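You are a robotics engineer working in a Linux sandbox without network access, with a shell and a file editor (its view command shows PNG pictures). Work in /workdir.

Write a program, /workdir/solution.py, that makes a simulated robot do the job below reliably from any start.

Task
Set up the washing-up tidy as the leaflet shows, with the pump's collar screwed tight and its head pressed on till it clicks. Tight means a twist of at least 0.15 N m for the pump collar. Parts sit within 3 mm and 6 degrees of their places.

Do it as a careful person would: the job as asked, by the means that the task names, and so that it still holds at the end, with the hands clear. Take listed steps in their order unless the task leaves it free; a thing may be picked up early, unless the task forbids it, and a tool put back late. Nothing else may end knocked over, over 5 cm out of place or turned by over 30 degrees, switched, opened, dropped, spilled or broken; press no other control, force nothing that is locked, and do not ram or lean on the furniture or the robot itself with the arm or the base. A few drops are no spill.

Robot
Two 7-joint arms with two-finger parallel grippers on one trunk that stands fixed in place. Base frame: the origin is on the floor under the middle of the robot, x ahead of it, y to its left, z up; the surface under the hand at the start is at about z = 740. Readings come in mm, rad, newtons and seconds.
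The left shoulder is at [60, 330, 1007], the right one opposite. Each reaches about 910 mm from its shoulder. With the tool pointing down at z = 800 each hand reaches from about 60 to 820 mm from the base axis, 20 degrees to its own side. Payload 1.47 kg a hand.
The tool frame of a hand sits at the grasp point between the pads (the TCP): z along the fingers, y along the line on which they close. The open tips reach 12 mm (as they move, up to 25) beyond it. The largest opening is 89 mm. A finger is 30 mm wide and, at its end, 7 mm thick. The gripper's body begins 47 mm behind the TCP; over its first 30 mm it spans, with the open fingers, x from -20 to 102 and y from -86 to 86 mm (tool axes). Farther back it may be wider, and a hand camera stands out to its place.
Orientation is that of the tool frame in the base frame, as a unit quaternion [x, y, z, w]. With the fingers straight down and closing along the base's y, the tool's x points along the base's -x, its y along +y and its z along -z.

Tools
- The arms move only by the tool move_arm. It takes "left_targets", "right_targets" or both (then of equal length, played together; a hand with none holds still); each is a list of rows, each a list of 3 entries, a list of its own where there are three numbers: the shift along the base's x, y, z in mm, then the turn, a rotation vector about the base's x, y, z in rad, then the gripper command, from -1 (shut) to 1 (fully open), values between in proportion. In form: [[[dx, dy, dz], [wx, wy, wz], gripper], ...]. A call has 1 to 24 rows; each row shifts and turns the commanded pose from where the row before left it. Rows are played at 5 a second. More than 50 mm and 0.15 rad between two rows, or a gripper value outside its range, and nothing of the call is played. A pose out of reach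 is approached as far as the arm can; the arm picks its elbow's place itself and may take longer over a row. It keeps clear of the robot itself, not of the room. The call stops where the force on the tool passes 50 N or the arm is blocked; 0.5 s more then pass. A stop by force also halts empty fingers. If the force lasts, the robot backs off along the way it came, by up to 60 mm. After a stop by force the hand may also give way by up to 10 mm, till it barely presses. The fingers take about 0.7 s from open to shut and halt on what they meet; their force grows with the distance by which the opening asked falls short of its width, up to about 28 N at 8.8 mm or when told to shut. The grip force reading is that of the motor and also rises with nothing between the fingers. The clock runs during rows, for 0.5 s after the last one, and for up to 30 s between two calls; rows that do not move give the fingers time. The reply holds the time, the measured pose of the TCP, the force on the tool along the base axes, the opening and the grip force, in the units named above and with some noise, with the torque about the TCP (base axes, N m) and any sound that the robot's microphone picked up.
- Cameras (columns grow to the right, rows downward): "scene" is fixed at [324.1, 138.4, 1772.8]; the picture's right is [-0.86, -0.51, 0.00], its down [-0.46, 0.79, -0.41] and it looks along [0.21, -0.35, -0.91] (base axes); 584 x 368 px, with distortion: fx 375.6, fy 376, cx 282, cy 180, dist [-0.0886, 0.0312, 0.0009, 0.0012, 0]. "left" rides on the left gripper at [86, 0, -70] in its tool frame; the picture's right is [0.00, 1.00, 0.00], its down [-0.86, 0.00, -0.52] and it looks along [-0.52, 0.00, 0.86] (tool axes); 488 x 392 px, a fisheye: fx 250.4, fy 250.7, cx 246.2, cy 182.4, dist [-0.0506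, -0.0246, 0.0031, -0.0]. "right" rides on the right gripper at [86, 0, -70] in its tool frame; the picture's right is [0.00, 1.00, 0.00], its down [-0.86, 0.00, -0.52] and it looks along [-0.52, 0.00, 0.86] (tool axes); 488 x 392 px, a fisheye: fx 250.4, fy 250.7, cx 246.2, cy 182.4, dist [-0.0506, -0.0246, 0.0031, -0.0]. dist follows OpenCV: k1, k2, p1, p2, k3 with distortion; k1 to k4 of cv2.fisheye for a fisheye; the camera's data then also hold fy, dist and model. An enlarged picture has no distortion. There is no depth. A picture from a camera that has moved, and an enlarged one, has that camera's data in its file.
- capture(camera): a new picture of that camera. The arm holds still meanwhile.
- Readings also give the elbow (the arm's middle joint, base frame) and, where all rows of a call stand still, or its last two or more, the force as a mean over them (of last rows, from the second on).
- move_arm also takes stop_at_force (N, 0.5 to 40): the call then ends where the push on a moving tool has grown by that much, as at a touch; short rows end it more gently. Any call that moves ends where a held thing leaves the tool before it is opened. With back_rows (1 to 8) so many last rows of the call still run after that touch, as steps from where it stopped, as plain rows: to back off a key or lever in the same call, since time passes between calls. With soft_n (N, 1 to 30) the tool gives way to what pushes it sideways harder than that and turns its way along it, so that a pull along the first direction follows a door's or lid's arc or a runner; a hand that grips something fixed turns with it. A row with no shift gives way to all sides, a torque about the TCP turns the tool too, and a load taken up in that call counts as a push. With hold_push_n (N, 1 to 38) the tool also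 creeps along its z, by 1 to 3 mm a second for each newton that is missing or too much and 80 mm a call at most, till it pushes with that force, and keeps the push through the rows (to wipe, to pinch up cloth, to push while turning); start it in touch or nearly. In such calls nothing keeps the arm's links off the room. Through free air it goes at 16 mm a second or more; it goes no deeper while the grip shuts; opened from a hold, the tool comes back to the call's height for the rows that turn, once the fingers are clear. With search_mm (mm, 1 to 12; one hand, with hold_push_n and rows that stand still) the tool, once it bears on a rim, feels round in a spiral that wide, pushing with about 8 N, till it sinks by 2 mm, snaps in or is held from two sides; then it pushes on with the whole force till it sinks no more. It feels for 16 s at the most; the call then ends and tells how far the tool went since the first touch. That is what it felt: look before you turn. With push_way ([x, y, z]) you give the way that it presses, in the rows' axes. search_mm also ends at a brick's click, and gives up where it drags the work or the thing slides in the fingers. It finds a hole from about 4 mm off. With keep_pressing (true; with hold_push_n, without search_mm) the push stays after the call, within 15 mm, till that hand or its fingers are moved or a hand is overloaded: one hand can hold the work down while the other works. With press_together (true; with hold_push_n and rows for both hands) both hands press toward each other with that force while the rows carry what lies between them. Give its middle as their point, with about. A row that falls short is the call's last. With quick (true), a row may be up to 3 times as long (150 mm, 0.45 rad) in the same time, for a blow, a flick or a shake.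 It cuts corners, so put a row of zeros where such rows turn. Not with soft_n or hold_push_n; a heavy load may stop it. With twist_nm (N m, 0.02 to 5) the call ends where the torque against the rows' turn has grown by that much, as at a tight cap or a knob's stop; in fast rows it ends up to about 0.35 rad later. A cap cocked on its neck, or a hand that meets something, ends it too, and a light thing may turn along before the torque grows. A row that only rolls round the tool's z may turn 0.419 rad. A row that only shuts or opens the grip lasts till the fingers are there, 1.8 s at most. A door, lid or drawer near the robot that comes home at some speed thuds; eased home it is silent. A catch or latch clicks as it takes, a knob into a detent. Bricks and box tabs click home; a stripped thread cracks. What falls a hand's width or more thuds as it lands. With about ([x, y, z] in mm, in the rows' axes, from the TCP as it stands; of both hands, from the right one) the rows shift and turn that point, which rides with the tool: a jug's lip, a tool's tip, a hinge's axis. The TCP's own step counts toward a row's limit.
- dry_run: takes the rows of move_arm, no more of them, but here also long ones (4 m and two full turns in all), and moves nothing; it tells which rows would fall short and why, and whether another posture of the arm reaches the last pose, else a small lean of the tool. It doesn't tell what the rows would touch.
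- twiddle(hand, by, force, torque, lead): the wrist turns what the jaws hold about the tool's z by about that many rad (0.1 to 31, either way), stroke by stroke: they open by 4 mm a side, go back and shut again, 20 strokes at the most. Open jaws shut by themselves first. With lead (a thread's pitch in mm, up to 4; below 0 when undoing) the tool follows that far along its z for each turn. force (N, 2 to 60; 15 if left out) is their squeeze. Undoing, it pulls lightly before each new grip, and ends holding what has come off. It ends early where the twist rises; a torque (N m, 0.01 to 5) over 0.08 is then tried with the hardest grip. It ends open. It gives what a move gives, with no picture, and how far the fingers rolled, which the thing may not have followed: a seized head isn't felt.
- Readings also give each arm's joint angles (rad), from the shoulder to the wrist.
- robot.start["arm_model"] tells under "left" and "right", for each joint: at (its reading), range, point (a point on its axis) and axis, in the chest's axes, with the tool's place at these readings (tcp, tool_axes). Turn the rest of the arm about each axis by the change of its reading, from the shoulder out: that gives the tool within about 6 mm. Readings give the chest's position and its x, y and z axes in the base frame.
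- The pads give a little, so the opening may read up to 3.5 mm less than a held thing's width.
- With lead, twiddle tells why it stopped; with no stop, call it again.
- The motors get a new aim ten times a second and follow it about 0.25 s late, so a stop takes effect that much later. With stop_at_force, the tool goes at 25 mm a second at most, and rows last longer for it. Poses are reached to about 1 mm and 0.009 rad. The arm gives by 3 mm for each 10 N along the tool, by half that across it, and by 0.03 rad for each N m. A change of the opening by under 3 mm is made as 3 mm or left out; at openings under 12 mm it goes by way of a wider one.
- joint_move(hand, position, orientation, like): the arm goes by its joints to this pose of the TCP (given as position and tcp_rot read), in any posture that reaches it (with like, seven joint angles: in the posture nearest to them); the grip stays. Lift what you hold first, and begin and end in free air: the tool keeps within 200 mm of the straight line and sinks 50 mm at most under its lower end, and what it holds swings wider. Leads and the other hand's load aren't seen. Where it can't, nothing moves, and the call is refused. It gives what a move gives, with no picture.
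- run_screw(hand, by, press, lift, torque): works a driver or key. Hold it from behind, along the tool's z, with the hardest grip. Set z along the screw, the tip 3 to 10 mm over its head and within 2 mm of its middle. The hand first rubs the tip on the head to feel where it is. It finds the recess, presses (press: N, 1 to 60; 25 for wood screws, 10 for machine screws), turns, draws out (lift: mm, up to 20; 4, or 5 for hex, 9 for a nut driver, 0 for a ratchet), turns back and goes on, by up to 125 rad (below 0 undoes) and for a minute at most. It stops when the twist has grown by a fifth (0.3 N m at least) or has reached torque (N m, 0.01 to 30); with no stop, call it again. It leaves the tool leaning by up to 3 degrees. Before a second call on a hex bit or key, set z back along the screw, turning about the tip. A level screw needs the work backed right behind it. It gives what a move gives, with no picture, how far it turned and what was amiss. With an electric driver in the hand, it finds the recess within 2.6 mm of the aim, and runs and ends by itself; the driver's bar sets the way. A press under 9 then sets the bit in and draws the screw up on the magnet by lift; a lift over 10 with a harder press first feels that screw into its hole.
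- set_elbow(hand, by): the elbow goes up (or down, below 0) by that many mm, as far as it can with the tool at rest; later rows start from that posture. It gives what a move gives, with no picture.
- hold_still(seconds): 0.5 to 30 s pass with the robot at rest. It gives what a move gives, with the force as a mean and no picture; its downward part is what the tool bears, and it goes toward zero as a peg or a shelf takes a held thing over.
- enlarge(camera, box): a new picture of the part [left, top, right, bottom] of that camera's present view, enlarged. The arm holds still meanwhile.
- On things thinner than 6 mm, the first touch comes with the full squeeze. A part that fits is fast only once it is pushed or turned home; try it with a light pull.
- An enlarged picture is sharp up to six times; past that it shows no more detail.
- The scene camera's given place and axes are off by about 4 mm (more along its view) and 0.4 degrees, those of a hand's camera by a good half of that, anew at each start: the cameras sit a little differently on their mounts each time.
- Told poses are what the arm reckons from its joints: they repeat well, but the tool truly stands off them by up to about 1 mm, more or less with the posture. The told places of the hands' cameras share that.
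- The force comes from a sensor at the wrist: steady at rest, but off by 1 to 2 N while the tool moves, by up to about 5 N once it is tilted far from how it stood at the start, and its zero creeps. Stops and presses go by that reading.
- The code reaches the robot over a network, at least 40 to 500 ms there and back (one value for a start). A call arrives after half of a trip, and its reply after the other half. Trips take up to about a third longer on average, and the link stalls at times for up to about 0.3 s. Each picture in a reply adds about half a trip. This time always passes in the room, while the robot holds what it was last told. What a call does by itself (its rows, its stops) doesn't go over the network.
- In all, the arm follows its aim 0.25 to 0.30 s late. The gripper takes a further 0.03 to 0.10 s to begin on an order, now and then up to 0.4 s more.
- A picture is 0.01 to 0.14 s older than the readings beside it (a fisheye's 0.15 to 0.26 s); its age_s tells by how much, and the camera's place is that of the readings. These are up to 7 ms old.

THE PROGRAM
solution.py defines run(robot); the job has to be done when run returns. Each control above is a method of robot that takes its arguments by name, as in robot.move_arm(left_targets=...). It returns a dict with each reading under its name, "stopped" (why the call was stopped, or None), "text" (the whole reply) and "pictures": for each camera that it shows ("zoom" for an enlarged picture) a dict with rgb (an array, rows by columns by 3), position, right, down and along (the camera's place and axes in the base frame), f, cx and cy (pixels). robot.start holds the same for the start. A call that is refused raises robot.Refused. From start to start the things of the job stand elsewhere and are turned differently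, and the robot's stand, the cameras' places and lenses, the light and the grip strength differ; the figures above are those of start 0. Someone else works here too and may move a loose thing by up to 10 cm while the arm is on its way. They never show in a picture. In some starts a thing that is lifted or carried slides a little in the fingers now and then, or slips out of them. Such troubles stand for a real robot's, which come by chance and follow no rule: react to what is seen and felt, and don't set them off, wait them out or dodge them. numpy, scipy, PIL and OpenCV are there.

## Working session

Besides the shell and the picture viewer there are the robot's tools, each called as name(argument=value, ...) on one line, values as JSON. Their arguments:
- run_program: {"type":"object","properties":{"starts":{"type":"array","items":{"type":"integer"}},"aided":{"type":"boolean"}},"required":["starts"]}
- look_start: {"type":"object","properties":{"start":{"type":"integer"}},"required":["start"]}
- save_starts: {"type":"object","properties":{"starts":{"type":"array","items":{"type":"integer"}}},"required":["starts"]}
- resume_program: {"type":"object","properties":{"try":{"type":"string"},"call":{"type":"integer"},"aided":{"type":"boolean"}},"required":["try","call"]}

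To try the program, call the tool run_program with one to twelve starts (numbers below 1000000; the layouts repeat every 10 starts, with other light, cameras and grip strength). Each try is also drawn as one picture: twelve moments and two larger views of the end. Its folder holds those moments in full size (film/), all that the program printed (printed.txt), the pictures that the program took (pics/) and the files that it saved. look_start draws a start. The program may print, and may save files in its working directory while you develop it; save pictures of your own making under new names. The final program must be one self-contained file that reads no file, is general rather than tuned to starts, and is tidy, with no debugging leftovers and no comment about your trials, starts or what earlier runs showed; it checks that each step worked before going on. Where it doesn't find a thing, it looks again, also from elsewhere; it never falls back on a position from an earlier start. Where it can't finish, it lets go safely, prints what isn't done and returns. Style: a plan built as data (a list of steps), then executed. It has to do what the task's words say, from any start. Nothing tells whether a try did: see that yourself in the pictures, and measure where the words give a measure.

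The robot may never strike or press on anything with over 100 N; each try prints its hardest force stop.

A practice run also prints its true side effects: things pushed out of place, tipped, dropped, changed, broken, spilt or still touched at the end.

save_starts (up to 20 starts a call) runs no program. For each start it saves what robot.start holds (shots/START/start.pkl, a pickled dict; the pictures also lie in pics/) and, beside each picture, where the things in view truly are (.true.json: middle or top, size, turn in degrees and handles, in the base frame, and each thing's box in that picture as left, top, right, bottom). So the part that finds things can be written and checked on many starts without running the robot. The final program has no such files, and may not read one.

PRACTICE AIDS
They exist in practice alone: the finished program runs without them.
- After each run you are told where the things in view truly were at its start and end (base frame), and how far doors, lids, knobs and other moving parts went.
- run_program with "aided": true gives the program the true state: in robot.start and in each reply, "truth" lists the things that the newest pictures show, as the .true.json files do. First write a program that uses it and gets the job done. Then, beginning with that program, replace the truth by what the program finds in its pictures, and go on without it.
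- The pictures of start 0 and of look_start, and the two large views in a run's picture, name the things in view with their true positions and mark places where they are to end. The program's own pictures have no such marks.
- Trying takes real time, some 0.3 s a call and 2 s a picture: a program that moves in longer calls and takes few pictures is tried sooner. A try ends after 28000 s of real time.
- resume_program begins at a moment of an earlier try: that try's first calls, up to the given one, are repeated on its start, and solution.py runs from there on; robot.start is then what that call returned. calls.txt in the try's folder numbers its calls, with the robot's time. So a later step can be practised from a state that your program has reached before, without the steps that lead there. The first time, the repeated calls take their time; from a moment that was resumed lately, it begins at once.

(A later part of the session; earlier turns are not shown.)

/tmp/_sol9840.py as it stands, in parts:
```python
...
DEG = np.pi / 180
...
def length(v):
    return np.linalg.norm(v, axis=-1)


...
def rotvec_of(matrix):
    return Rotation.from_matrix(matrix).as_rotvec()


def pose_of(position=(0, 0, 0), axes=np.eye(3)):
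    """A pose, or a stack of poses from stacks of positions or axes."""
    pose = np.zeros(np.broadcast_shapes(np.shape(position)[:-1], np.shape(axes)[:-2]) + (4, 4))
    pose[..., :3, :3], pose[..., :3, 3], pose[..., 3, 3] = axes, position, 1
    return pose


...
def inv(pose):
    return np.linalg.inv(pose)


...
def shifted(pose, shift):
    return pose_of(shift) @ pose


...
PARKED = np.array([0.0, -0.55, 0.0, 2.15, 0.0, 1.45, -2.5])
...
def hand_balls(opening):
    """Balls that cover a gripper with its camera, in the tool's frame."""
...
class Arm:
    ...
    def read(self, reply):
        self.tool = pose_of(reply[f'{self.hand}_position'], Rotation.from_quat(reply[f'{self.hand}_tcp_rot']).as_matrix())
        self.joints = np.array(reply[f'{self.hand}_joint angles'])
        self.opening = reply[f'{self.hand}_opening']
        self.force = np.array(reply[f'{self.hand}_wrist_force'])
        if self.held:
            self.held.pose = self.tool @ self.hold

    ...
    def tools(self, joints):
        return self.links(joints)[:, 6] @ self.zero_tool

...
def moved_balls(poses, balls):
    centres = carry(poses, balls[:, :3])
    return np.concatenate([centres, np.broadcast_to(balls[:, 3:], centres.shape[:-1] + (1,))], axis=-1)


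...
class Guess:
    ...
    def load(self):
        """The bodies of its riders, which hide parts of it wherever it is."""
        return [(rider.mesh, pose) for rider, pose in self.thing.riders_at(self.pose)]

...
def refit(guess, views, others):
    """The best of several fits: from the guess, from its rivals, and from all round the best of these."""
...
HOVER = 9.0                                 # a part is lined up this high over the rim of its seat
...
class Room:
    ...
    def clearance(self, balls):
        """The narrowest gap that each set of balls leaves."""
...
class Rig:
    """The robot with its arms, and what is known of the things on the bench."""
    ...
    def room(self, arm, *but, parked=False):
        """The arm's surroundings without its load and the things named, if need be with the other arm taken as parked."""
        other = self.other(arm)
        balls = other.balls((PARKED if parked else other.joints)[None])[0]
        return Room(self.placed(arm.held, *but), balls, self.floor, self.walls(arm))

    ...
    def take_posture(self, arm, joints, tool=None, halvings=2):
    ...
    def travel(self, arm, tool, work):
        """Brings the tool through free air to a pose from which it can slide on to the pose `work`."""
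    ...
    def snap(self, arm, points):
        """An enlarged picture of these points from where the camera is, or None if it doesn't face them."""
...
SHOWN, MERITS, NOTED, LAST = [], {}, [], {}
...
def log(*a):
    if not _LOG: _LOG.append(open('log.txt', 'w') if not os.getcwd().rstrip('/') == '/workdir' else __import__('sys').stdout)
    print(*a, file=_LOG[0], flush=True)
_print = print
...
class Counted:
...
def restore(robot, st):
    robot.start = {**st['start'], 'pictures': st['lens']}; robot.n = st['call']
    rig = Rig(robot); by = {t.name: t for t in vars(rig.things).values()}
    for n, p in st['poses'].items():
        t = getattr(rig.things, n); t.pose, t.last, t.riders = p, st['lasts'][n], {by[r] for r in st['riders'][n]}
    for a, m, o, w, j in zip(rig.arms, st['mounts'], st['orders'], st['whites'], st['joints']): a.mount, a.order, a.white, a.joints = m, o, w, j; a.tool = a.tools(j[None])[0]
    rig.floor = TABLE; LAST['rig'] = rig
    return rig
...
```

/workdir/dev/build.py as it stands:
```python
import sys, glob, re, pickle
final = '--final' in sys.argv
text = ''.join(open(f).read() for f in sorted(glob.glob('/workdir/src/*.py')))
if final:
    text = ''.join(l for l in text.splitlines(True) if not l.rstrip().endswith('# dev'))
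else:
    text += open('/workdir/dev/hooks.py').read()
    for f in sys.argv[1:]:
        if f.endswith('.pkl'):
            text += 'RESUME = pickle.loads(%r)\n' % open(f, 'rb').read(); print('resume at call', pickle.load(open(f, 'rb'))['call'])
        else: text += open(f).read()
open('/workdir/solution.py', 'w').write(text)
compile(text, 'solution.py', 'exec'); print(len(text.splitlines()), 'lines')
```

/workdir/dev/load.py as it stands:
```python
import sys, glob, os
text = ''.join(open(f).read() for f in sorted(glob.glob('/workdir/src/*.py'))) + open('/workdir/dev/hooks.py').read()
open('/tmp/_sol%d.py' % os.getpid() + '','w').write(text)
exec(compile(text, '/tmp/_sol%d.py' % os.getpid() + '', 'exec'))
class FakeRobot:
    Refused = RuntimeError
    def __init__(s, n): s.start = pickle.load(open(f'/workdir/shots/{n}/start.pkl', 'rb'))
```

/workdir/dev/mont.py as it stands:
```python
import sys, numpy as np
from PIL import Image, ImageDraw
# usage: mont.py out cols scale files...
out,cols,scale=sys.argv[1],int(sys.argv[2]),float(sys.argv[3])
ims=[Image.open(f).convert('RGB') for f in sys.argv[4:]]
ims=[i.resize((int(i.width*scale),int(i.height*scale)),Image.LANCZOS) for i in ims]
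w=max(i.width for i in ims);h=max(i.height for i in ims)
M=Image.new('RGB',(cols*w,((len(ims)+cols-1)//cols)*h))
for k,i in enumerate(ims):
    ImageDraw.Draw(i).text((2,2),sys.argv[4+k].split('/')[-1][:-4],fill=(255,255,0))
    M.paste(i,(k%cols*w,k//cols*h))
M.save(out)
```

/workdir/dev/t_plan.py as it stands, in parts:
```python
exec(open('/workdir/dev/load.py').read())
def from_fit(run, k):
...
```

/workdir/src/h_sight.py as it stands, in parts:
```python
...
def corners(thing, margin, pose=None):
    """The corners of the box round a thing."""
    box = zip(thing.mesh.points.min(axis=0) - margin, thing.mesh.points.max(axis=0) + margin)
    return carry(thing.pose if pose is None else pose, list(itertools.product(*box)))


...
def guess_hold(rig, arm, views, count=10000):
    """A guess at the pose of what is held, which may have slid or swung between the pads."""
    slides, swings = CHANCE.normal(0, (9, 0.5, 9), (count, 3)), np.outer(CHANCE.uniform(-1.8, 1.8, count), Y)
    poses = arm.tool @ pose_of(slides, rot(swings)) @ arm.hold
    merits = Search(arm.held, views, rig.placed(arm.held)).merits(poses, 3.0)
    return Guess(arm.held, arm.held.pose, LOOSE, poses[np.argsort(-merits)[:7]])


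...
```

```bash
cd /workdir; cat > dev/x_swing.py <<'E'

def follow(self, arm, route, tool=None):
    for i, joints in enumerate(route):
        if arm.held:
            path = np.linspace(arm.joints, joints, 30); tools = arm.tools(path); room = self.room(arm)
            gaps = room.clearance(moved_balls(tools @ arm.hold, arm.held.balls))
            down = (tools[:, :3, :3].transpose(0, 2, 1) @ -Z)
            log('   leg', np.round(joints, 2), 'to', np.round(tools[-1, :3, 3]), 'load gap %.0f at %d' % (gaps.min(), gaps.argmin()), 'gravity in pad plane', np.round(np.arctan2(down[::6, 0], down[::6, 2]) / DEG), 'y', np.round(down[::6, 1], 1))
        t0 = LAST['t']
        self.take_posture(arm, joints, tool if i == len(route) - 1 else None)
        if arm.held:
            v = self.snap(arm, corners(arm.held, 25))
            g = refit(guess_hold(self, arm, [v]), [v], [])
            rel = inv(arm.tool) @ g.pose @ inv(arm.hold)
            log('      took %.1f s; swing %.0f shift %s score %.2f joints off %.2f' % (LAST['t'] - t0, rotvec_of(rel[:3, :3])[1] / DEG, np.round(rel[:3, 3]), g.score, np.abs(arm.joints - joints).max()))
            if abs(rotvec_of(rel[:3, :3])[1]) > 0.3: raise SystemExit
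Rig.follow = follow
def put_in(rig, seat, move):
    arm = move.arm; at = move.end @ inv(arm.hold); back = arm.tool
    for k in range(5):
        log('  there'); rig.travel(arm, shifted(at, (seat.depth + HOVER + 15) * Z), at)
        log('  back'); rig.travel(arm, back, arm.source)
    raise SystemExit
_run = run
def run(robot):
    with suppress(SystemExit): _run(robot)
E
python3 dev/build.py dev/x_swing.py runs/038_start119/state4.pkl
```

```text
resume at call 176
2320 lines
```

resume_program(try="038_start119", call=176)

```text
start 119: the program ran to its end; ended at 519 s after 82 calls; force stops 0; side effects: tidy bottle is still touched; picture: runs/041_start119/film.png
truly, at the start (base frame, mm): sponge cradle middle [444.0, 2.0, 770.0], turned -113.0 degrees; brush dish middle [616.0, -205.0, 763.0], turned -90.0 degrees; palm brush middle [671.0, -140.0, 786.0], turned -90.0 degrees; square flask middle [629.0, 370.0, 766.0], turned 75.0 degrees; pump barrel middle [651.0, 195.0, 823.0], turned -90.0 degrees; cloth rail middle [704.0, 0.0, 823.0], turned -90.0 degrees; pump collar middle [709.0, 212.0, 759.0], turned -3.0 degrees; pump head middle [666.0, 37.0, 761.0], turned -90.0 degrees; tidy tray middle [561.0, 10.0, 762.0], turned -90.0 degrees; tidy parts board middle [586.0, 10.0, 767.0], turned -90.0 degrees
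truly, at the end (base frame, mm): sponge cradle middle [584.0, 39.0, 780.0], turned 84.0 degrees; brush dish middle [577.0, -42.0, 772.0], turned 115.0 degrees; palm brush middle [576.0, -42.0, 800.0], turned -112.0 degrees; square flask middle [709.0, 370.0, 1090.0], turned -76.0 degrees; pump barrel middle [707.0, 214.0, 824.0], turned -94.0 degrees; cloth rail middle [739.0, 14.0, 823.0], turned -96.0 degrees; pump collar middle [764.0, 224.0, 759.0], turned -8.0 degrees; pump head middle [704.0, 55.0, 761.0], turned -96.0 degrees
```

```bash
cd /workdir; sed -n '/STEP 4/,/STEP 5/p' runs/041_start119/log.txt | cut -c1-220
```

```text
STEP 4 stand the flask in the square pocket call 177 t 364.1 cpu 1
  move flask left cost 3.9 w 52 flaw 0.0 seat | tilt 45 az -105 cam -105 -> tilt 45 az -90 cam 90 at [561.  93. 759.] up [0. 0. 1.]
   [0] flask mid [628.6 373.5 766. ] tilt 90.0 yaw -51.5 score 0.73 C 0.74 [0.8  0.69] share [1. 1.] moved 3.6 {t90 s0.73 C0.70 g371 c0.98 | t90 s0.73 C0.70 g371 c0.98}
   gripped 51.8 of 52.0 off [0.1 0.3 1.2] force [0.4 0.  0.2]
   [1] flask mid [628.2 374.5 789.7] tilt 91.6 yaw -89.4 score 0.65 C 0.61 [0.66 0.67] share [0.85 0.96] moved 1.8 
  move flask left cost 2.2 w 52 flaw 0.0 seat | tilt 45 az -105 cam -105 -> tilt 46 az -90 cam 90 at [561.  93. 759.] up [0. 0. 1.]
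  there
   leg [-0.43  0.87  0.03  1.17  0.57  1.64 -2.36] to [626. 423. 859.] load gap 20 at 0 gravity in pad plane [-45. -45. -45. -45. -45.] y [0. 0. 0. 0. 0.]
      took 3.5 s; swing 0 shift [-0. -1.  0.] score 0.68 joints off 0.02
   leg [-0.18  0.55  0.02  1.56  0.15  1.51 -1.15] to [548. 369. 870.] load gap 40 at 0 gravity in pad plane [-45. -40. -31. -20.  -7.] y [ 0.  -0.2 -0.4 -0.5 -0.5]
      took 5.1 s; swing 0 shift [-1. -1.  0.] score 0.57 joints off 0.01
   leg [0.15 0.32 0.02 2.03 1.06 0.95 1.03] to [560. 103. 885.] load gap 40 at 0 gravity in pad plane [ 4.  8. 17. 30. 41.] y [-0.5 -0.5 -0.5 -0.4 -0.2]
      took 6.3 s; swing -4 shift [ 3. -2.  4.] score 0.63 joints off 0.01
  back
   leg [-0.32  0.53  0.02  1.6   0.28  1.72 -1.8 ] to [491. 393. 891.] load gap 40 at 0 gravity in pad plane [ 47.  41.  26.   6. -14.] y [-0.  -0.4 -0.6 -0.7 -0.6]
      took 7.9 s; swing -4 shift [ 2. -1.  4.] score 0.64 joints off 0.02
   leg [-0.42  0.91  0.03  1.14  0.58  1.62 -2.36] to [632. 419. 842.] load gap 40 at 0 gravity in pad plane [-27. -33. -38. -41. -44.] y [-0.6 -0.5 -0.4 -0.2 -0.1]
      took 4.3 s; swing -2 shift [ 2. -1.  4.] score 0.61 joints off 0.01
   leg [-0.39  0.96  0.03  1.18  0.59  1.53 -2.38] to [636. 400. 799.] load gap 20 at 29 gravity in pad plane [-45. -45. -45. -45. -45.] y [0. 0. 0. 0. 0.]
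      took 3.8 s; swing -5 shift [ 4. -1.  4.] score 0.63 joints off 0.00
  there
   leg [-0.38  0.92  0.03  1.18  0.6   1.56 -2.35] to [638. 395. 827.] load gap 21 at 0 gravity in pad plane [-45. -45. -45. -45. -45.] y [0. 0. 0. 0. 0.]
      took 4.5 s; swing -6 shift [ 4. -1.  3.] score 0.61 joints off 0.01
   leg [ 0.02  0.2   0.02  1.42  0.45  1.07 -0.39] to [ 690.  229. 1173.] load gap 40 at 0 gravity in pad plane [-45. -37. -30. -27. -29.] y [ 0.  -0.1 -0.2 -0.2 -0.2]
      took 6.1 s; swing -4 shift [ 2. -1.  4.] score 0.62 joints off 0.02
   leg [0.15 0.32 0.02 2.03 1.06 0.95 1.03] to [560. 103. 885.] load gap 40 at 0 gravity in pad plane [-33. -20.   3.  27.  41.] y [-0.3 -0.5 -0.6 -0.5 -0.3]
      took 6.1 s; swing -4 shift [ 2. -2.  4.] score 0.62 joints off 0.00
  back
   leg [-0.34  0.43  0.02  2.03  1.09  1.76 -0.79] to [485. 231. 941.] load gap 40 at 0 gravity in pad plane [46. 51. 56. 58. 59.] y [-0.  -0.2 -0.4 -0.7 -0.9]
      took 6.3 s; swing -7 shift [ 5. -1.  3.] score 0.62 joints off 0.02
   leg [-0.37  0.91  0.03  1.15  0.6   1.59 -2.33] to [644. 389. 840.] load gap 40 at 0 gravity in pad plane [ 52. -34. -51. -53. -50.] y [-1.  -0.9 -0.8 -0.5 -0.2]
      took 5.6 s; swing -5 shift [ 2. -1.  5.] score 0.63 joints off 0.06
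   leg [-0.39  0.96  0.03  1.18  0.59  1.53 -2.38] to [636. 400. 799.] load gap 20 at 29 gravity in pad plane [-45. -45. -45. -45. -45.] y [-0. -0.  0.  0.  0.]
      took 4.1 s; swing -5 shift [ 2. -1.  5.] score 0.64 joints off 0.05
  there
   leg [-0.41  0.87  0.03  1.17  0.58  1.63 -2.34] to [631. 410. 860.] load gap 20 at 0 gravity in pad plane [-45. -45. -45. -45. -45.] y [-0. -0. -0. -0. -0.]
      took 4.7 s; swing -4 shift [ 2. -1.  4.] score 0.65 joints off 0.01
   leg [-0.2   0.25  0.05  1.46  0.47  1.32 -1.33] to [ 646.  324. 1096.] load gap 40 at 0 gravity in pad plane [-45. -39. -34. -31. -28.] y [-0.  -0.1 -0.1 -0.1 -0.1]
      took 5.0 s; swing -6 shift [ 3. -1.  4.] score 0.65 joints off 0.01
   leg [0.15 0.32 0.02 2.03 1.06 0.95 1.03] to [560. 103. 885.] load gap 40 at 0 gravity in pad plane [-28. -26.  -9.  20.  41.] y [-0.  -0.4 -0.6 -0.6 -0.4]
      took 7.1 s; swing -5 shift [ 3. -2.  4.] score 0.63 joints off 0.01
  back
   leg [0.04 0.19 0.03 1.57 0.87 1.46 0.06] to [ 577.  114. 1124.] load gap 40 at 0 gravity in pad plane [46. 48. 45. 39. 28.] y [ 0.  -0.2 -0.4 -0.6 -0.7]
      took 5.5 s; swing -6 shift [ 2. -2.  5.] score 0.63 joints off 0.04
   leg [-0.42  0.9   0.03  1.14  0.58  1.63 -2.35] to [632. 420. 849.] load gap 40 at 0 gravity in pad plane [ 15. -10. -28. -38. -43.] y [-0.7 -0.7 -0.6 -0.4 -0.2]
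      took 6.4 s; swing -4 shift [ 2. -1.  5.] score 0.65 joints off 0.03
   leg [-0.39  0.96  0.03  1.18  0.59  1.53 -2.38] to [636. 400. 799.] load gap 20 at 29 gravity in pad plane [-45. -45. -45. -45. -45.] y [0. 0. 0. 0. 0.]
      took 3.9 s; swing -4 shift [ 2. -1.  5.] score 0.63 joints off 0.04
  there
   leg [-0.35  0.91  0.03  1.17  0.61  1.57 -2.32] to [647. 377. 839.] load gap 20 at 0 gravity in pad plane [-45. -45. -45. -45. -45.] y [0. 0. 0. 0. 0.]
      took 4.4 s; swing -5 shift [ 2. -1.  5.] score 0.63 joints off 0.06
   leg [-0.24  0.37  0.04  1.85  0.53  1.52 -1.49] to [494. 290. 898.] load gap 40 at 0 gravity in pad plane [-45. -44. -42. -38. -33.] y [ 0.  -0.1 -0.3 -0.4 -0.5]
      took 4.9 s; swing -5 shift [ 2. -1.  4.] score 0.60 joints off 0.01
   leg [0.15 0.32 0.02 2.03 1.06 0.95 1.03] to [560. 103. 885.] load gap 40 at 0 gravity in pad plane [-27.  -8.  15.  33.  44.] y [-0.6 -0.7 -0.7 -0.5 -0.3]
      took 6.8 s; swing -5 shift [ 2. -2.  4.] score 0.61 joints off 0.03
  back
   leg [-0.46  0.56  0.03  1.17  0.99  1.55 -1.79] to [ 697.  405. 1106.] load gap 40 at 0 gravity in pad plane [ 47.  44.  19. -31. -54.] y [ 0.  -0.5 -0.8 -0.8 -0.4]
      took 8.4 s; swing -37 shift [10. -1.  8.] score 0.53 joints off 0.01
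```

View /workdir/runs/041_start119/film.png

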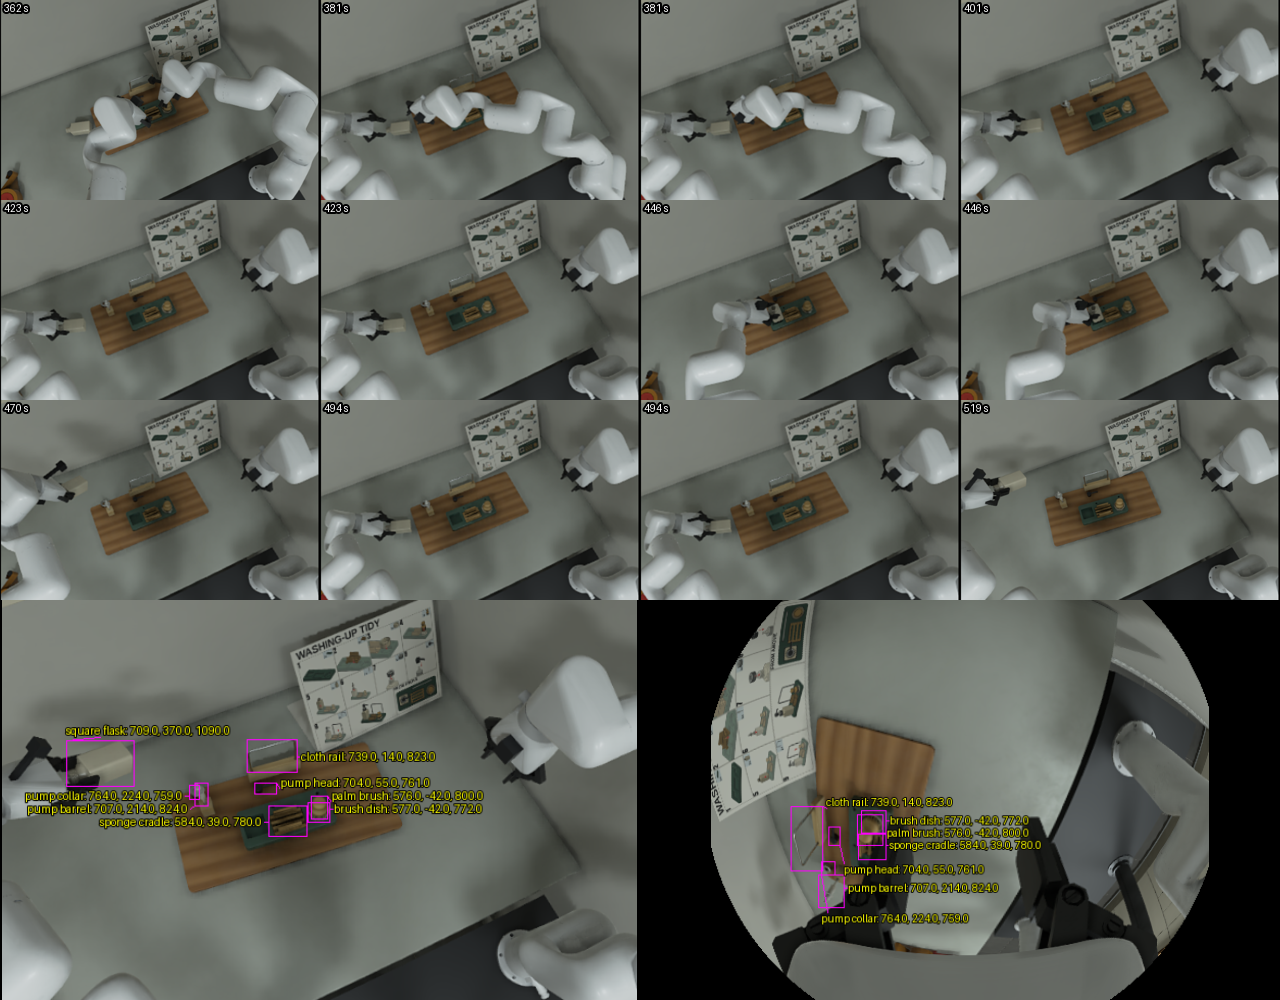

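```bash
cd /workdir; ls runs/041_start119/film runs/041_start119/pics | head -80 | tr '\n' ' '; tail -12 runs/041_start119/calls.txt
```

```text
runs/041_start119/film: 00_362s.png 01_381s.png 02_381s.png 03_401s.png 04_423s.png 05_423s.png 06_446s.png 07_446s.png 08_470s.png 09_494s.png 10_494s.png 11_519s.png  runs/041_start119/pics: 211_zoom.json 211_zoom.png 217_zoom.json 217_zoom.png 218_zoom.json 218_zoom.png 226_zoom.json 226_zoom.png 227_zoom.json 227_zoom.png 232_zoom.json 232_zoom.png 235_zoom.json 235_zoom.png 238_zoom.json 238_zoom.png 241_zoom.json 241_zoom.png 245_zoom.json 245_zoom.png 248_zoom.json 248_zoom.png 251_zoom.json 251_zoom.png 254_zoom.json 254_zoom.png 257_zoom.json 257_zoom.png 261_zoom.json 261_zoom.png 264_zoom.json 264_zoom.png 267_zoom.json 267_zoom.png 270_zoom.json 270_zoom.png 274_zoom.json 274_zoom.png 277_zoom.json 277_zoom.png 280_zoom.json 280_zoom.png 283_zoom.json 283_zoom.png 286_zoom.json 286_zoom.png 290_zoom.json 290_zoom.png 293_zoom.json 293_zoom.png 296_zoom.json 296_zoom.png 299_zoom.json 299_zoom.png 247 496.9 s joint_move
248 498.4 s hold_still
249 498.8 s enlarge
250 501.9 s joint_move
251 503.3 s hold_still
252 503.8 s enlarge
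253 508.6 s joint_move
254 510.1 s hold_still
255 510.5 s enlarge
256 517.1 s joint_move
257 518.5 s hold_still
258 518.9 s enlarge
```

```bash
cd /workdir; cat > dev/t_leg.py <<'E'
exec(open('/workdir/dev/load.py').read())
from scipy.spatial.transform import Slerp
rig=restore(Counted(FakeRobot(0)),pickle.load(open('/workdir/runs/038_start119/state4.pkl','rb')))
arm=rig.arms[0]; th=rig.things; f=th.flask
a=np.array([0.15,0.32,0.02,2.03,1.06,0.95,1.03]); b=np.array([-0.46,0.56,0.03,1.17,0.99,1.55,-1.79])
arm.joints=a; arm.tool=arm.tools(a[None])[0]; arm.opening=52; arm.held=f; arm.hold=inv(arm.tool)@shifted(rig.seats.flask.pose,39*Z); f.pose=arm.tool@arm.hold
rig.arms[1].joints=PARKED
room=rig.room(arm)
def rep(name,tools):
    hand=room.clearance(moved_balls(tools,hand_balls(52))); load=room.clearance(moved_balls(tools@arm.hold,f.balls))
    _print(name); _print('  tcp z',np.round(tools[:,2,3])); _print('  hand',np.round(hand)); _print('  load',np.round(load))
s=np.linspace(0,1,16)
T=arm.tools(a+s[:,None]*(b-a)); rep('joint line',T)
line=T[0,:3,3]+s[:,None]*(T[-1,:3,3]-T[0,:3,3]); _print('  off line',np.round(length(T[:,:3,3]-line)))
rep('slerp',pose_of(line,Slerp([0,1],Rotation.from_matrix(T[[0,-1],:3,:3]))(s).as_matrix()))
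m=np.abs(b-a).max(); rep('equal speeds',arm.tools(a+np.clip(b-a,-s[:,None]*m,s[:,None]*m)))
b2=b.copy(); b2[6]+=2*np.pi; rep('other way round',arm.tools(a+s[:,None]*(b2-a)))
E
python3 dev/t_leg.py; python3 dev/mont.py /tmp/m.png 4 0.7 runs/041_start119/pics/{270,283,296,299}_zoom.png
```

```text
joint line
  tcp z [ 885.  901.  916.  931.  947.  962.  978.  993. 1008. 1024. 1038. 1053. 1067. 1081. 1094. 1107.]
  hand [40. 39. 28. 40. 40. 40. 40. 40. 40. 40. 40. 40. 40. 40. 40. 40.]
  load [40. 40. 40. 40. 40. 40. 40. 40. 40. 40. 40. 40. 40. 40. 40. 40.]
  off line [ 0. 13. 24. 33. 40. 46. 49. 51. 51. 49. 45. 40. 32. 23. 12.  0.]
slerp
  tcp z [ 885.  900.  915.  930.  945.  959.  974.  989. 1004. 1018. 1033. 1048. 1063. 1078. 1092. 1107.]
  hand [40. 40. 40. 40. 40. 40. 40. 40. 40. 40. 40. 40. 40. 40. 40. 40.]
  load [40. 40. 40. 40. -1.  0. -1. 40. 40. 40. 40. 40. 40. 40. 40. 40.]
equal speeds
  tcp z [ 885.  858.  910.  991. 1064. 1107. 1107. 1107. 1107. 1107. 1107. 1107. 1107. 1107. 1107. 1107.]
  hand [ 40. -12.  40.  40.  40.  40.  40.  40.  40.  40.  40.  40.  40.  40.  40.  40.]
  load [40. -0.  1. 40. 40. 40. 40. 40. 40. 40. 40. 40. 40. 40. 40. 40.]
other way round
  tcp z [ 885.  901.  916.  931.  947.  962.  978.  993. 1009. 1024. 1038. 1053. 1067. 1081. 1094. 1107.]
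  hand [40. 29. 22. 25. 36. 40. 40. 40. 40. 40. 40. 40. 40. 40. 40. 40.]
  load [40. 40. 40. 40. 40. 40. 40. 40. 40. 40. 40. 40. 40. 40. 40. 40.]
```

View /tmp/m.png

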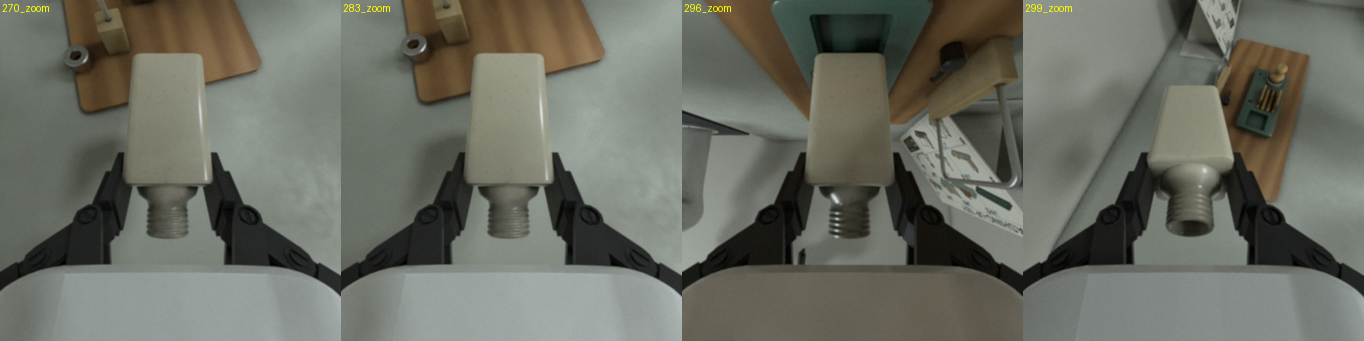

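```bash
cd /workdir && wc -l src/*.py && cat src/f_room.py
```

```text
   196 src/a_geometry.py
   150 src/b_body.py
   272 src/c_things.py
   283 src/d_vision.py
   231 src/e_search.py
   284 src/f_room.py
   173 src/g_rig.py
   229 src/h_sight.py
   395 src/j_job.py
  2213 total


# ---------------------------------------------------------------- keeping clear, and choosing paths and grips

FAR = 40.0                                  # gaps wider than this are all alike
BENCH_FRONT = 270.0                         # nothing stands nearer to the robot than this
HOVER = 9.0                                 # a part is lined up this high over the rim of its seat
FUNNEL = np.array([(0, 0, 20, 20), (0, 0, 55, 45), (0, 0, 130, 80)])    # balls that fill the space a hand needs over a part
LEAVE = 4.0                                 # a part may be let go this high over the board
DETOUR = 6.0                                # the cost of setting a part down to take it anew


class Room:
    """What an arm has to keep clear of: the bench, its walls, the things on it and the other arm."""

    def __init__(self, things, other_arm, floor, walls):
        self.floor, self.walls = floor, walls
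        self.points = np.vstack([carry(thing.pose, thing.skin) for thing in things] + [np.zeros((1, 3))])
        self.top = self.points[:, 2].max()
        self.tree, self.coarse_tree = (cKDTree(self.points[::step], 32, False, balanced_tree=False) for step in (1, 6))
        self.other_arm = other_arm[other_arm[:, 3] > 5]
        self.other_tree = cKDTree(self.other_arm[:, :3])

    def clearance(self, balls):
        """The narrowest gap that each set of balls leaves."""
        centres, radii = balls[..., :3], balls[..., 3]
        gaps = np.minimum(centres[..., 2] - np.where(centres[..., 0] > BENCH_FRONT, self.floor, TABLE) - radii, FAR)
        for radius in np.unique(radii[:1]):
            low = (radii == radius) & (centres[..., 2] < self.top + radius + FAR)
            tree, reach = (self.coarse_tree, FAR) if radius > 12 else (self.tree, 12)
            gaps[low] = np.minimum(gaps[low], tree.query(centres[low], eps=0.05, distance_upper_bound=radius + reach)[0] - radius)
        big = radii > 5
        to_walls = np.minimum(self.walls[0] - centres[big][:, 0], centres[big][:, 1] - self.walls[1]) - radii[big]
        gaps[big] = np.minimum(gaps[big], np.minimum(to_walls, self.to_other_arm(balls[big]) - 15))
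        return gaps.min(axis=-1)

    def to_other_arm(self, balls):
        apart, nearest = self.other_tree.query(balls[..., :3])
        return apart - self.other_arm[nearest, 3] - balls[..., 3]

    def in_sight(self, eyes, points):
        """For each eye, the share of the points that it sees."""
        rays = eyes[:, None] - points
        steps = points[:, None] + unit(rays)[:, :, None] * np.arange(10, 200, 6)[:, None]
        blocked = (self.tree.query(steps, distance_upper_bound=4)[0] < 4).any(axis=2)
        return 1 - (blocked | [screened(eye, points, self.other_arm) for eye in eyes]).mean(axis=1)

    def rise(self, thing, pose):
        """How far the thing has to be lifted to come free of its neighbours."""
        heights = np.arange(25, 150, 10)
        gaps = self.clearance(moved_balls(shifted(pose, np.outer(heights, Z)), thing.balls))
        return heights[np.argmax(np.minimum(gaps, 8) - heights / 40)]


def strides(a, b):
    """How far apart postures are, in steps of about 2 cm of the arm's sweep."""
    return np.abs(a - b) @ [36, 36, 24, 24, 14, 14, 7]


def waypoints(arm, ends, count):
    """Postures through which a route may lead: drawn back from its ends, or strewn between them and the parked one."""
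    seeds = ends.repeat(count, axis=0)
    tools = backed(arm.tools(seeds), CHANCE.uniform(-10, 80, len(seeds)))
    drawn, valid = arm.solve(shifted(tools, CHANCE.normal(60 * Z, (25, 25, 40), (len(seeds), 3))), seeds)
    strewn = CHANCE.dirichlet((0.6, 0.6, 0.6), 4 * count) @ [*ends, np.append(PARKED[:6], ends[:, 6].mean())]
    strewn = np.clip(strewn + CHANCE.normal(0, (0.2, 0.25, 0, 0.2, 0.3, 0.25, 0.3), strewn.shape), LOWEST, HIGHEST)
    return np.vstack([drawn[valid], strewn[strain(strewn) < 4]])


def find_route(arm, room, goal, count=14):
    """Postures that lead the arm to `goal` through free air, or None; more waypoints are drawn where a few don't do."""
    ends = np.array([arm.joints, goal])
    end_gaps = room.clearance(arm.balls(ends))

    def crowding(postures):
        """For each posture, the cost of passing there; near the ends it need not be much freer than they are."""
        gaps, far = room.clearance(arm.balls(postures)), strides(postures[:, None], ends)
        wanted, least = (np.minimum((end_gaps + gain * far).min(axis=1), most) for gain, most in ((3, 30), (0.8, 14)))
        return np.where(gaps < np.maximum(least - 3, min(1, end_gaps[0] - 1)), np.inf, np.maximum(wanted - gaps, 0) ** 2 / 300)

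    if crowding(np.linspace(*ends, int(strides(*ends)) + 3)).sum() < 1:
        return [goal]
    stops = waypoints(arm, ends, count)
    stops = np.vstack([ends, stops[crowding(stops) < 0.3]])
    lengths, tight = strides(stops[:, None], stops), np.maximum(30 - room.clearance(arm.balls(stops)), 0)
    costs, walked, route = 1 + lengths / 60 * (1 + (tight[:, None] + tight) / 4), set(), None
    for _ in range(5 * count):
        before, path = dijkstra(costs, indices=1, return_predecessors=True)[1], [0]
        while path[-1] != 1 and before[0] >= 0:
            path.append(before[path[-1]])
        legs = [leg for leg in itertools.pairwise(path) if leg not in walked]
        for a, b in legs:
            costs[a, b] = costs[b, a] = costs[a, b] + crowding(np.linspace(stops[a], stops[b], int(lengths[a, b]) + 3)).sum()
        walked.update(legs)
        total = sum(costs[leg] for leg in itertools.pairwise(path))
        if 0 < total < (route[0] if route else np.inf):
            route = total, list(stops[path[1:]])
        if not legs:
            break
    return route[1] if route else find_route(arm, room, goal, 3 * count) if count < 40 and end_gaps[1] > 1 else None


def over_bench(tools, widths):
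    """Which of these tool poses point down or level, and keep the hand off the bench."""
    fit = tools[:, 2, 2] < 0.1
    for width in np.unique(widths):
        which, balls = fit & (widths == width), hand_balls(round(width))
        fit[which] = (tools[which, 2, :3] @ balls[:, :3].T - balls[:, 3]).min(axis=1) + tools[which, 2, 3] > TABLE + 1
    return fit


def rate_grips(arm, room, poses, grips, rise):
    """The cost of reaching in to each grip at each pose and of rising from there; inf where it can't be done."""
    tools = poses @ grips['tool']
    costs, fit = np.full(len(tools), np.inf), over_bench(tools, grips['width'])
    for width in np.unique(grips['width'][fit]):
        wide, shut, live = hand_balls(gap_for(width)), hand_balls(round(width)), fit & (grips['width'] == width)
        at, away, above = tools[live], withdrawn(tools[live], grips['stand_off'][live]), shifted(tools[live], rise * Z)
        joints, valid = arm.solve(at)
        ends = [arm.solve(end, joints) for end in (away, above)]
        for end_joints, end_valid in ends:
            valid &= end_valid & (np.abs(end_joints - joints).max(axis=1) < 0.9)
        gaps = np.where(valid, FAR, -FAR)
        sweeps = [(wide, at), (shut, at), (wide, (2 * at + away) / 3), (wide, (at + 2 * away) / 3), (wide, away),
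                  (shut, (2 * at + above) / 3), (shut, (at + 2 * above) / 3), (shut, above)]
        for balls, stations in sweeps:
            free = gaps > 0.8
            gaps[free] = np.minimum(gaps[free], room.clearance(moved_balls(stations[free], balls)))
        for posture in (joints, ends[0][0]) if (gaps > 0.8).any() else ():
            free = gaps > 0.8
            gaps[free] = np.minimum(gaps[free], room.clearance(arm.limb_balls(posture[free])))
        awkward = np.max([strain(posture) for posture in (joints, ends[0][0], ends[1][0])], axis=0)
        lean = angle_between(at[:, :3, 2], -Z) / (35 * DEG)
        costs[live] = np.where(gaps > 0.8, lean ** 2 + awkward + (np.maximum(7 - gaps, 0) / 3.5) ** 2, np.inf)
    return costs


def best_turns(arm, room, poses, sides, grips, rise):
    """For each pose and grip: the least cost over a thing's equal sides, and the pose, so turned, that has it."""
    variants = np.broadcast_to(np.array(poses)[:, None, None] @ spins(sides), (len(poses), len(grips), sides, 4, 4))
    each = np.broadcast_to(grips[None, :, None], variants.shape[:3])
    costs = rate_grips(arm, room, variants.reshape(-1, 4, 4), each.ravel(), rise).reshape(variants.shape[:3])
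    return costs.min(axis=2), np.take_along_axis(variants, costs.argmin(axis=2)[..., None, None, None], axis=2)[:, :, 0]


def rate_pose(pose, sides, rise, arm, room, grips):
    """For each grip: the cost of taking or leaving a thing in a pose, and that pose, turned so that the grip suits."""
    (costs,), (poses,) = best_turns(arm, room, [pose], sides, grips, rise)
    return costs, poses


def rate_seating(seat, arm, room, grips):
    costs, ends = rate_pose(seat.pose, seat.part.sides, seat.depth + HOVER + 15, arm, room, grips)
    lean = angle_between(grips['tool'][:, :3, 2], -Z) / (35 * DEG)
    return costs + seat.from_above * lean ** 2 + seat.push * np.maximum(grips['flaw'] - 2, 0), ends


def stopovers(room, thing, board):
    """For each way of resting that is nearly as upright as the thing is now, or more so: poses just over free spots of the board."""
    spots = carry(board.pose, [(x, y, 10 + LEAVE) for x in range(-230, 231, 20) for y in range(-90, 91, 20)])
    taken = room.points[room.points[:, 2] > spots[0, 2], :2]
    freedom = np.minimum(cKDTree(taken).query(spots[:, :2])[0], 110) - length(spots - thing.middle) / 20
    best = spots[np.argmax(freedom)]
    second = spots[np.argmax(np.where(length(spots - best) > 200, freedom, -np.inf))]
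    for rest in [rest for rest in thing.rests if thing.pose[2, 2] - 0.75 < rest[2, 2] < thing.pose[2, 2] + 1.5] or thing.rests:
        turns = spins(8 if abs(rest[2, 2]) < 0.9 else max(8 // thing.sides, 1)) @ turned(0.3 * thing.stopovers * Z)
        yield np.concatenate([pose_of(spot) @ turns @ rest for spot in (best, second)])


@dataclass
class Move:
    """How to take a thing and where to put it."""
    cost: float = np.inf
    arm: Arm = None
    grip: np.void = None
    start: np.ndarray = None    # the thing's pose now, turned so that the grip suits
    end: np.ndarray = None
    kind: str = None            # 'seat', 'set down' or 'drag'


def ways_to_take(rooms, thing, grips, sides):
    """For each arm that can take the thing, or holds it: its room, its grips, their costs and the poses that suit them."""
    holder = next((arm for arm in rooms if arm.held is thing), None)
    if holder:
        grip = thing.grip(inv(holder.hold), holder.grip['width'], holder.grip['flaw'])
        yield holder, rooms[holder], grip, np.zeros(1), thing.pose[None]
        return
    for arm, room in rooms.items():
        costs, starts = rate_pose(thing.pose, sides, room.rise(thing, thing.pose), arm, room, grips)
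        costs = costs + grips['flaw'] + thing.doubt(grips)
        best = np.argsort(costs)[:np.isfinite(costs).sum()]
        if len(best):
            yield arm, room, grips[best], costs[best], starts[best]


def better_move(best, takes, rate, extra, kind):
    """The cheapest of `best` and the moves that begin with one of the takes and end as `rate` tells, at an extra cost."""
    for arm, room, grips, costs, starts in takes:
        for first in range(0, len(grips), 30):
            if extra + costs[first] < best.cost:
                ends = zip(*rate(arm, room, grips[first:first + 30]))
                moves = [Move(extra + costs[i] + more, arm, grips[i], starts[i], end, kind) for i, (more, end) in enumerate(ends, first)]
                best = min([best] + moves, key=attrgetter('cost'))
    return best


def onward_costs(rooms, seat, places):
    """For places with one way of resting: the cost of seating the part from there; a guess where that takes a further stopover."""
    thing, onward, places = seat.part, 55 + 20 * (1 - places[:, 2, 2]), shifted(places, -(LEAVE + 1) * Z)
    grips = thing.grips[over_bench(places[0] @ thing.grips['tool'], thing.grips['width'])]
    grips = grips[np.argsort(grips['flaw'] + 3 * grips['tool'][:, 2, 2])[:max(400 // thing.sides, 24)]]
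    for arm, room in rooms.items():
        costs = rate_seating(seat, arm, room, grips)[0] + grips['flaw']
        best = np.argsort(costs)[:24]
        onward = np.minimum(onward, (best_turns(arm, room, places, thing.sides, grips[best], 25)[0] + costs[best]).min(axis=1))
    return onward


def plan_move(rooms, seat, board, direct=True):
    """The best move of a part to its seat, if it may go there directly, or else to a stopover from where it gets there."""
    thing = seat.part
    takes = list(ways_to_take(rooms, thing, thing.grips, thing.sides))
    best = better_move(Move(), takes, partial(rate_seating, seat), 0, 'seat') if direct else Move()
    if takes and best.cost > DETOUR + 4:
        options = [option for places in stopovers(takes[0][1], thing, board) for option in zip(onward_costs(rooms, seat, places), places)]
        for onward, place in sorted(options, key=itemgetter(0)):
            best = better_move(best, takes, partial(rate_pose, place, thing.sides, 25), DETOUR + onward, 'set down')
    return best


def rate_dragging(thing, shift, arm, room, grips):
    costs = [rate_grips(arm, room, shifted(thing.pose, share * shift), grips, 25) for share in (1 / 3, 2 / 3, 1)]
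    return np.max(costs, axis=0), [shifted(thing.pose, shift)] * len(grips)


def touches(thing, count=1500):
    """Tool poses, drawn by chance, in which the shut finger tips rest on a thing's top; the nearer its middle, the better."""
    skin = carry(thing.pose, thing.skin)
    flaws = 0.6 * length(skin - skin.mean(axis=0)) - skin[:, 2]
    spots = CHANCE.choice(np.flatnonzero(flaws < flaws.min() + 10), count)
    leans, rolls = CHANCE.normal(0, 30 * DEG, (count, 3)) * (1, 1, 0), CHANCE.uniform(0, 2 * np.pi, (count, 1)) * Z
    tools = pose_of(skin[spots]) @ turned(leans) @ turned(rolls) @ turned(np.pi * X)
    tools = inv(thing.pose) @ tools @ pose_of(np.clip(10 * tools[:, 2, :3], -1, 1) * (14, 6, tip_length(0)))
    return np.concatenate([thing.grip(tool, 0, flaw) for tool, flaw in zip(tools, (flaws[spots] - flaws.min()) / 2)
                           if thing.gap_to(tool, 0) > -2.5])


def plan_drag(rooms, thing):
    """The best way to draw a thing out of a tight spot, with the shut finger tips pressed on its top."""
    takes, room, best = list(ways_to_take(rooms, thing, touches(thing), 1)), next(iter(rooms.values())), Move()
    top = np.append(thing.middle[:2], carry(thing.pose, thing.feet)[:, 2].max())
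    shifts = np.vstack([np.multiply(reach, fan(X, Z, 16)) for reach in (30, 60, 100)])
    crowding = sum(FAR - room.clearance(moved_balls(pose_of(top + shifts), ball[None])) for ball in FUNNEL) / 4
    for cost, shift in sorted(zip(crowding + length(shifts) / 40, shifts), key=itemgetter(0)):
        gaps = room.clearance(moved_balls(shifted(thing.pose, np.linspace(0, shift, 14) + 7 * Z), thing.balls))
        if gaps.min() > min(gaps[0], 2) - 1.5:
            best = better_move(best, takes, partial(rate_dragging, thing, shift), cost, 'drag')
    return best


def plan_view(arm, room, screens, points, unlike, distances, steepness):
    """Postures, the best first, from which the arm's camera sees the points well, from another side than the eyes in `unlike`."""
    middle = points.mean(axis=0)
    ways = np.array([rot(turn * Z) @ rot(-slope * DEG * Y) @ X for slope in (28, 42, 56, 70, 82) for turn in np.arange(16) * np.pi / 8])
    eyes = np.vstack([middle + distance * ways for distance in distances])
    aims = unit(middle - eyes)
    level = unit(np.cross(aims, Z))
    cameras = pose_of(eyes, np.stack([level, np.cross(aims, level), aims], axis=2))[:, None] @ spins(8) @ turned(-10 * DEG * X)
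    joints, valid = arm.solve(cameras.reshape(-1, 4, 4) @ inv(CAMERA))
    joints, eyes, valid = np.vstack([joints, arm.joints]), np.vstack([eyes, (arm.tool @ CAMERA)[:3, 3]]), np.append(valid, True)
    merits = 8 * (1 - screens.in_sight(eyes, points)) + length(eyes - middle) / 200 + (unit(eyes - middle)[:, 2] - steepness) ** 2 * 12
    thinness = np.linalg.inv(np.cov(points.T) + 4 * np.eye(3))
    face_on = np.sqrt((unit(eyes - middle) @ thinness * unit(eyes - middle)).sum(axis=1) / np.linalg.eigvalsh(thinness)[-1])
    merits += (np.maximum(0.45 - face_on, 0) / 0.15) ** 2
    for eye in unlike:
        merits += (np.maximum(60 * DEG - angle_between(eyes - middle, eye - middle), 0) / (22 * DEG)) ** 2
    seen = carry(inv(arm.tool @ CAMERA), points)
    valid[-1] = (angle_between(seen, unit((0, -0.3, 1))) < 30 * DEG).all()
    costs = np.append(merits[:-1].repeat(8) + 0.8, merits[-1]) + strain(joints) + np.abs(joints - arm.joints).max(axis=1) / 4
    best = [i for i in np.argsort(np.where(valid, costs, np.inf))[:150] if valid[i]]
    balls = arm.balls(joints[best])
    costs = (costs[best] + (np.maximum(FAR - room.clearance(balls), 0) / 6) ** 2
             + (np.maximum(120 - room.to_other_arm(balls).min(axis=1), 0) / 40) ** 2)
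    return [joints[best[i]] for i in np.argsort(costs)[:4] if costs[i] < 30]
```

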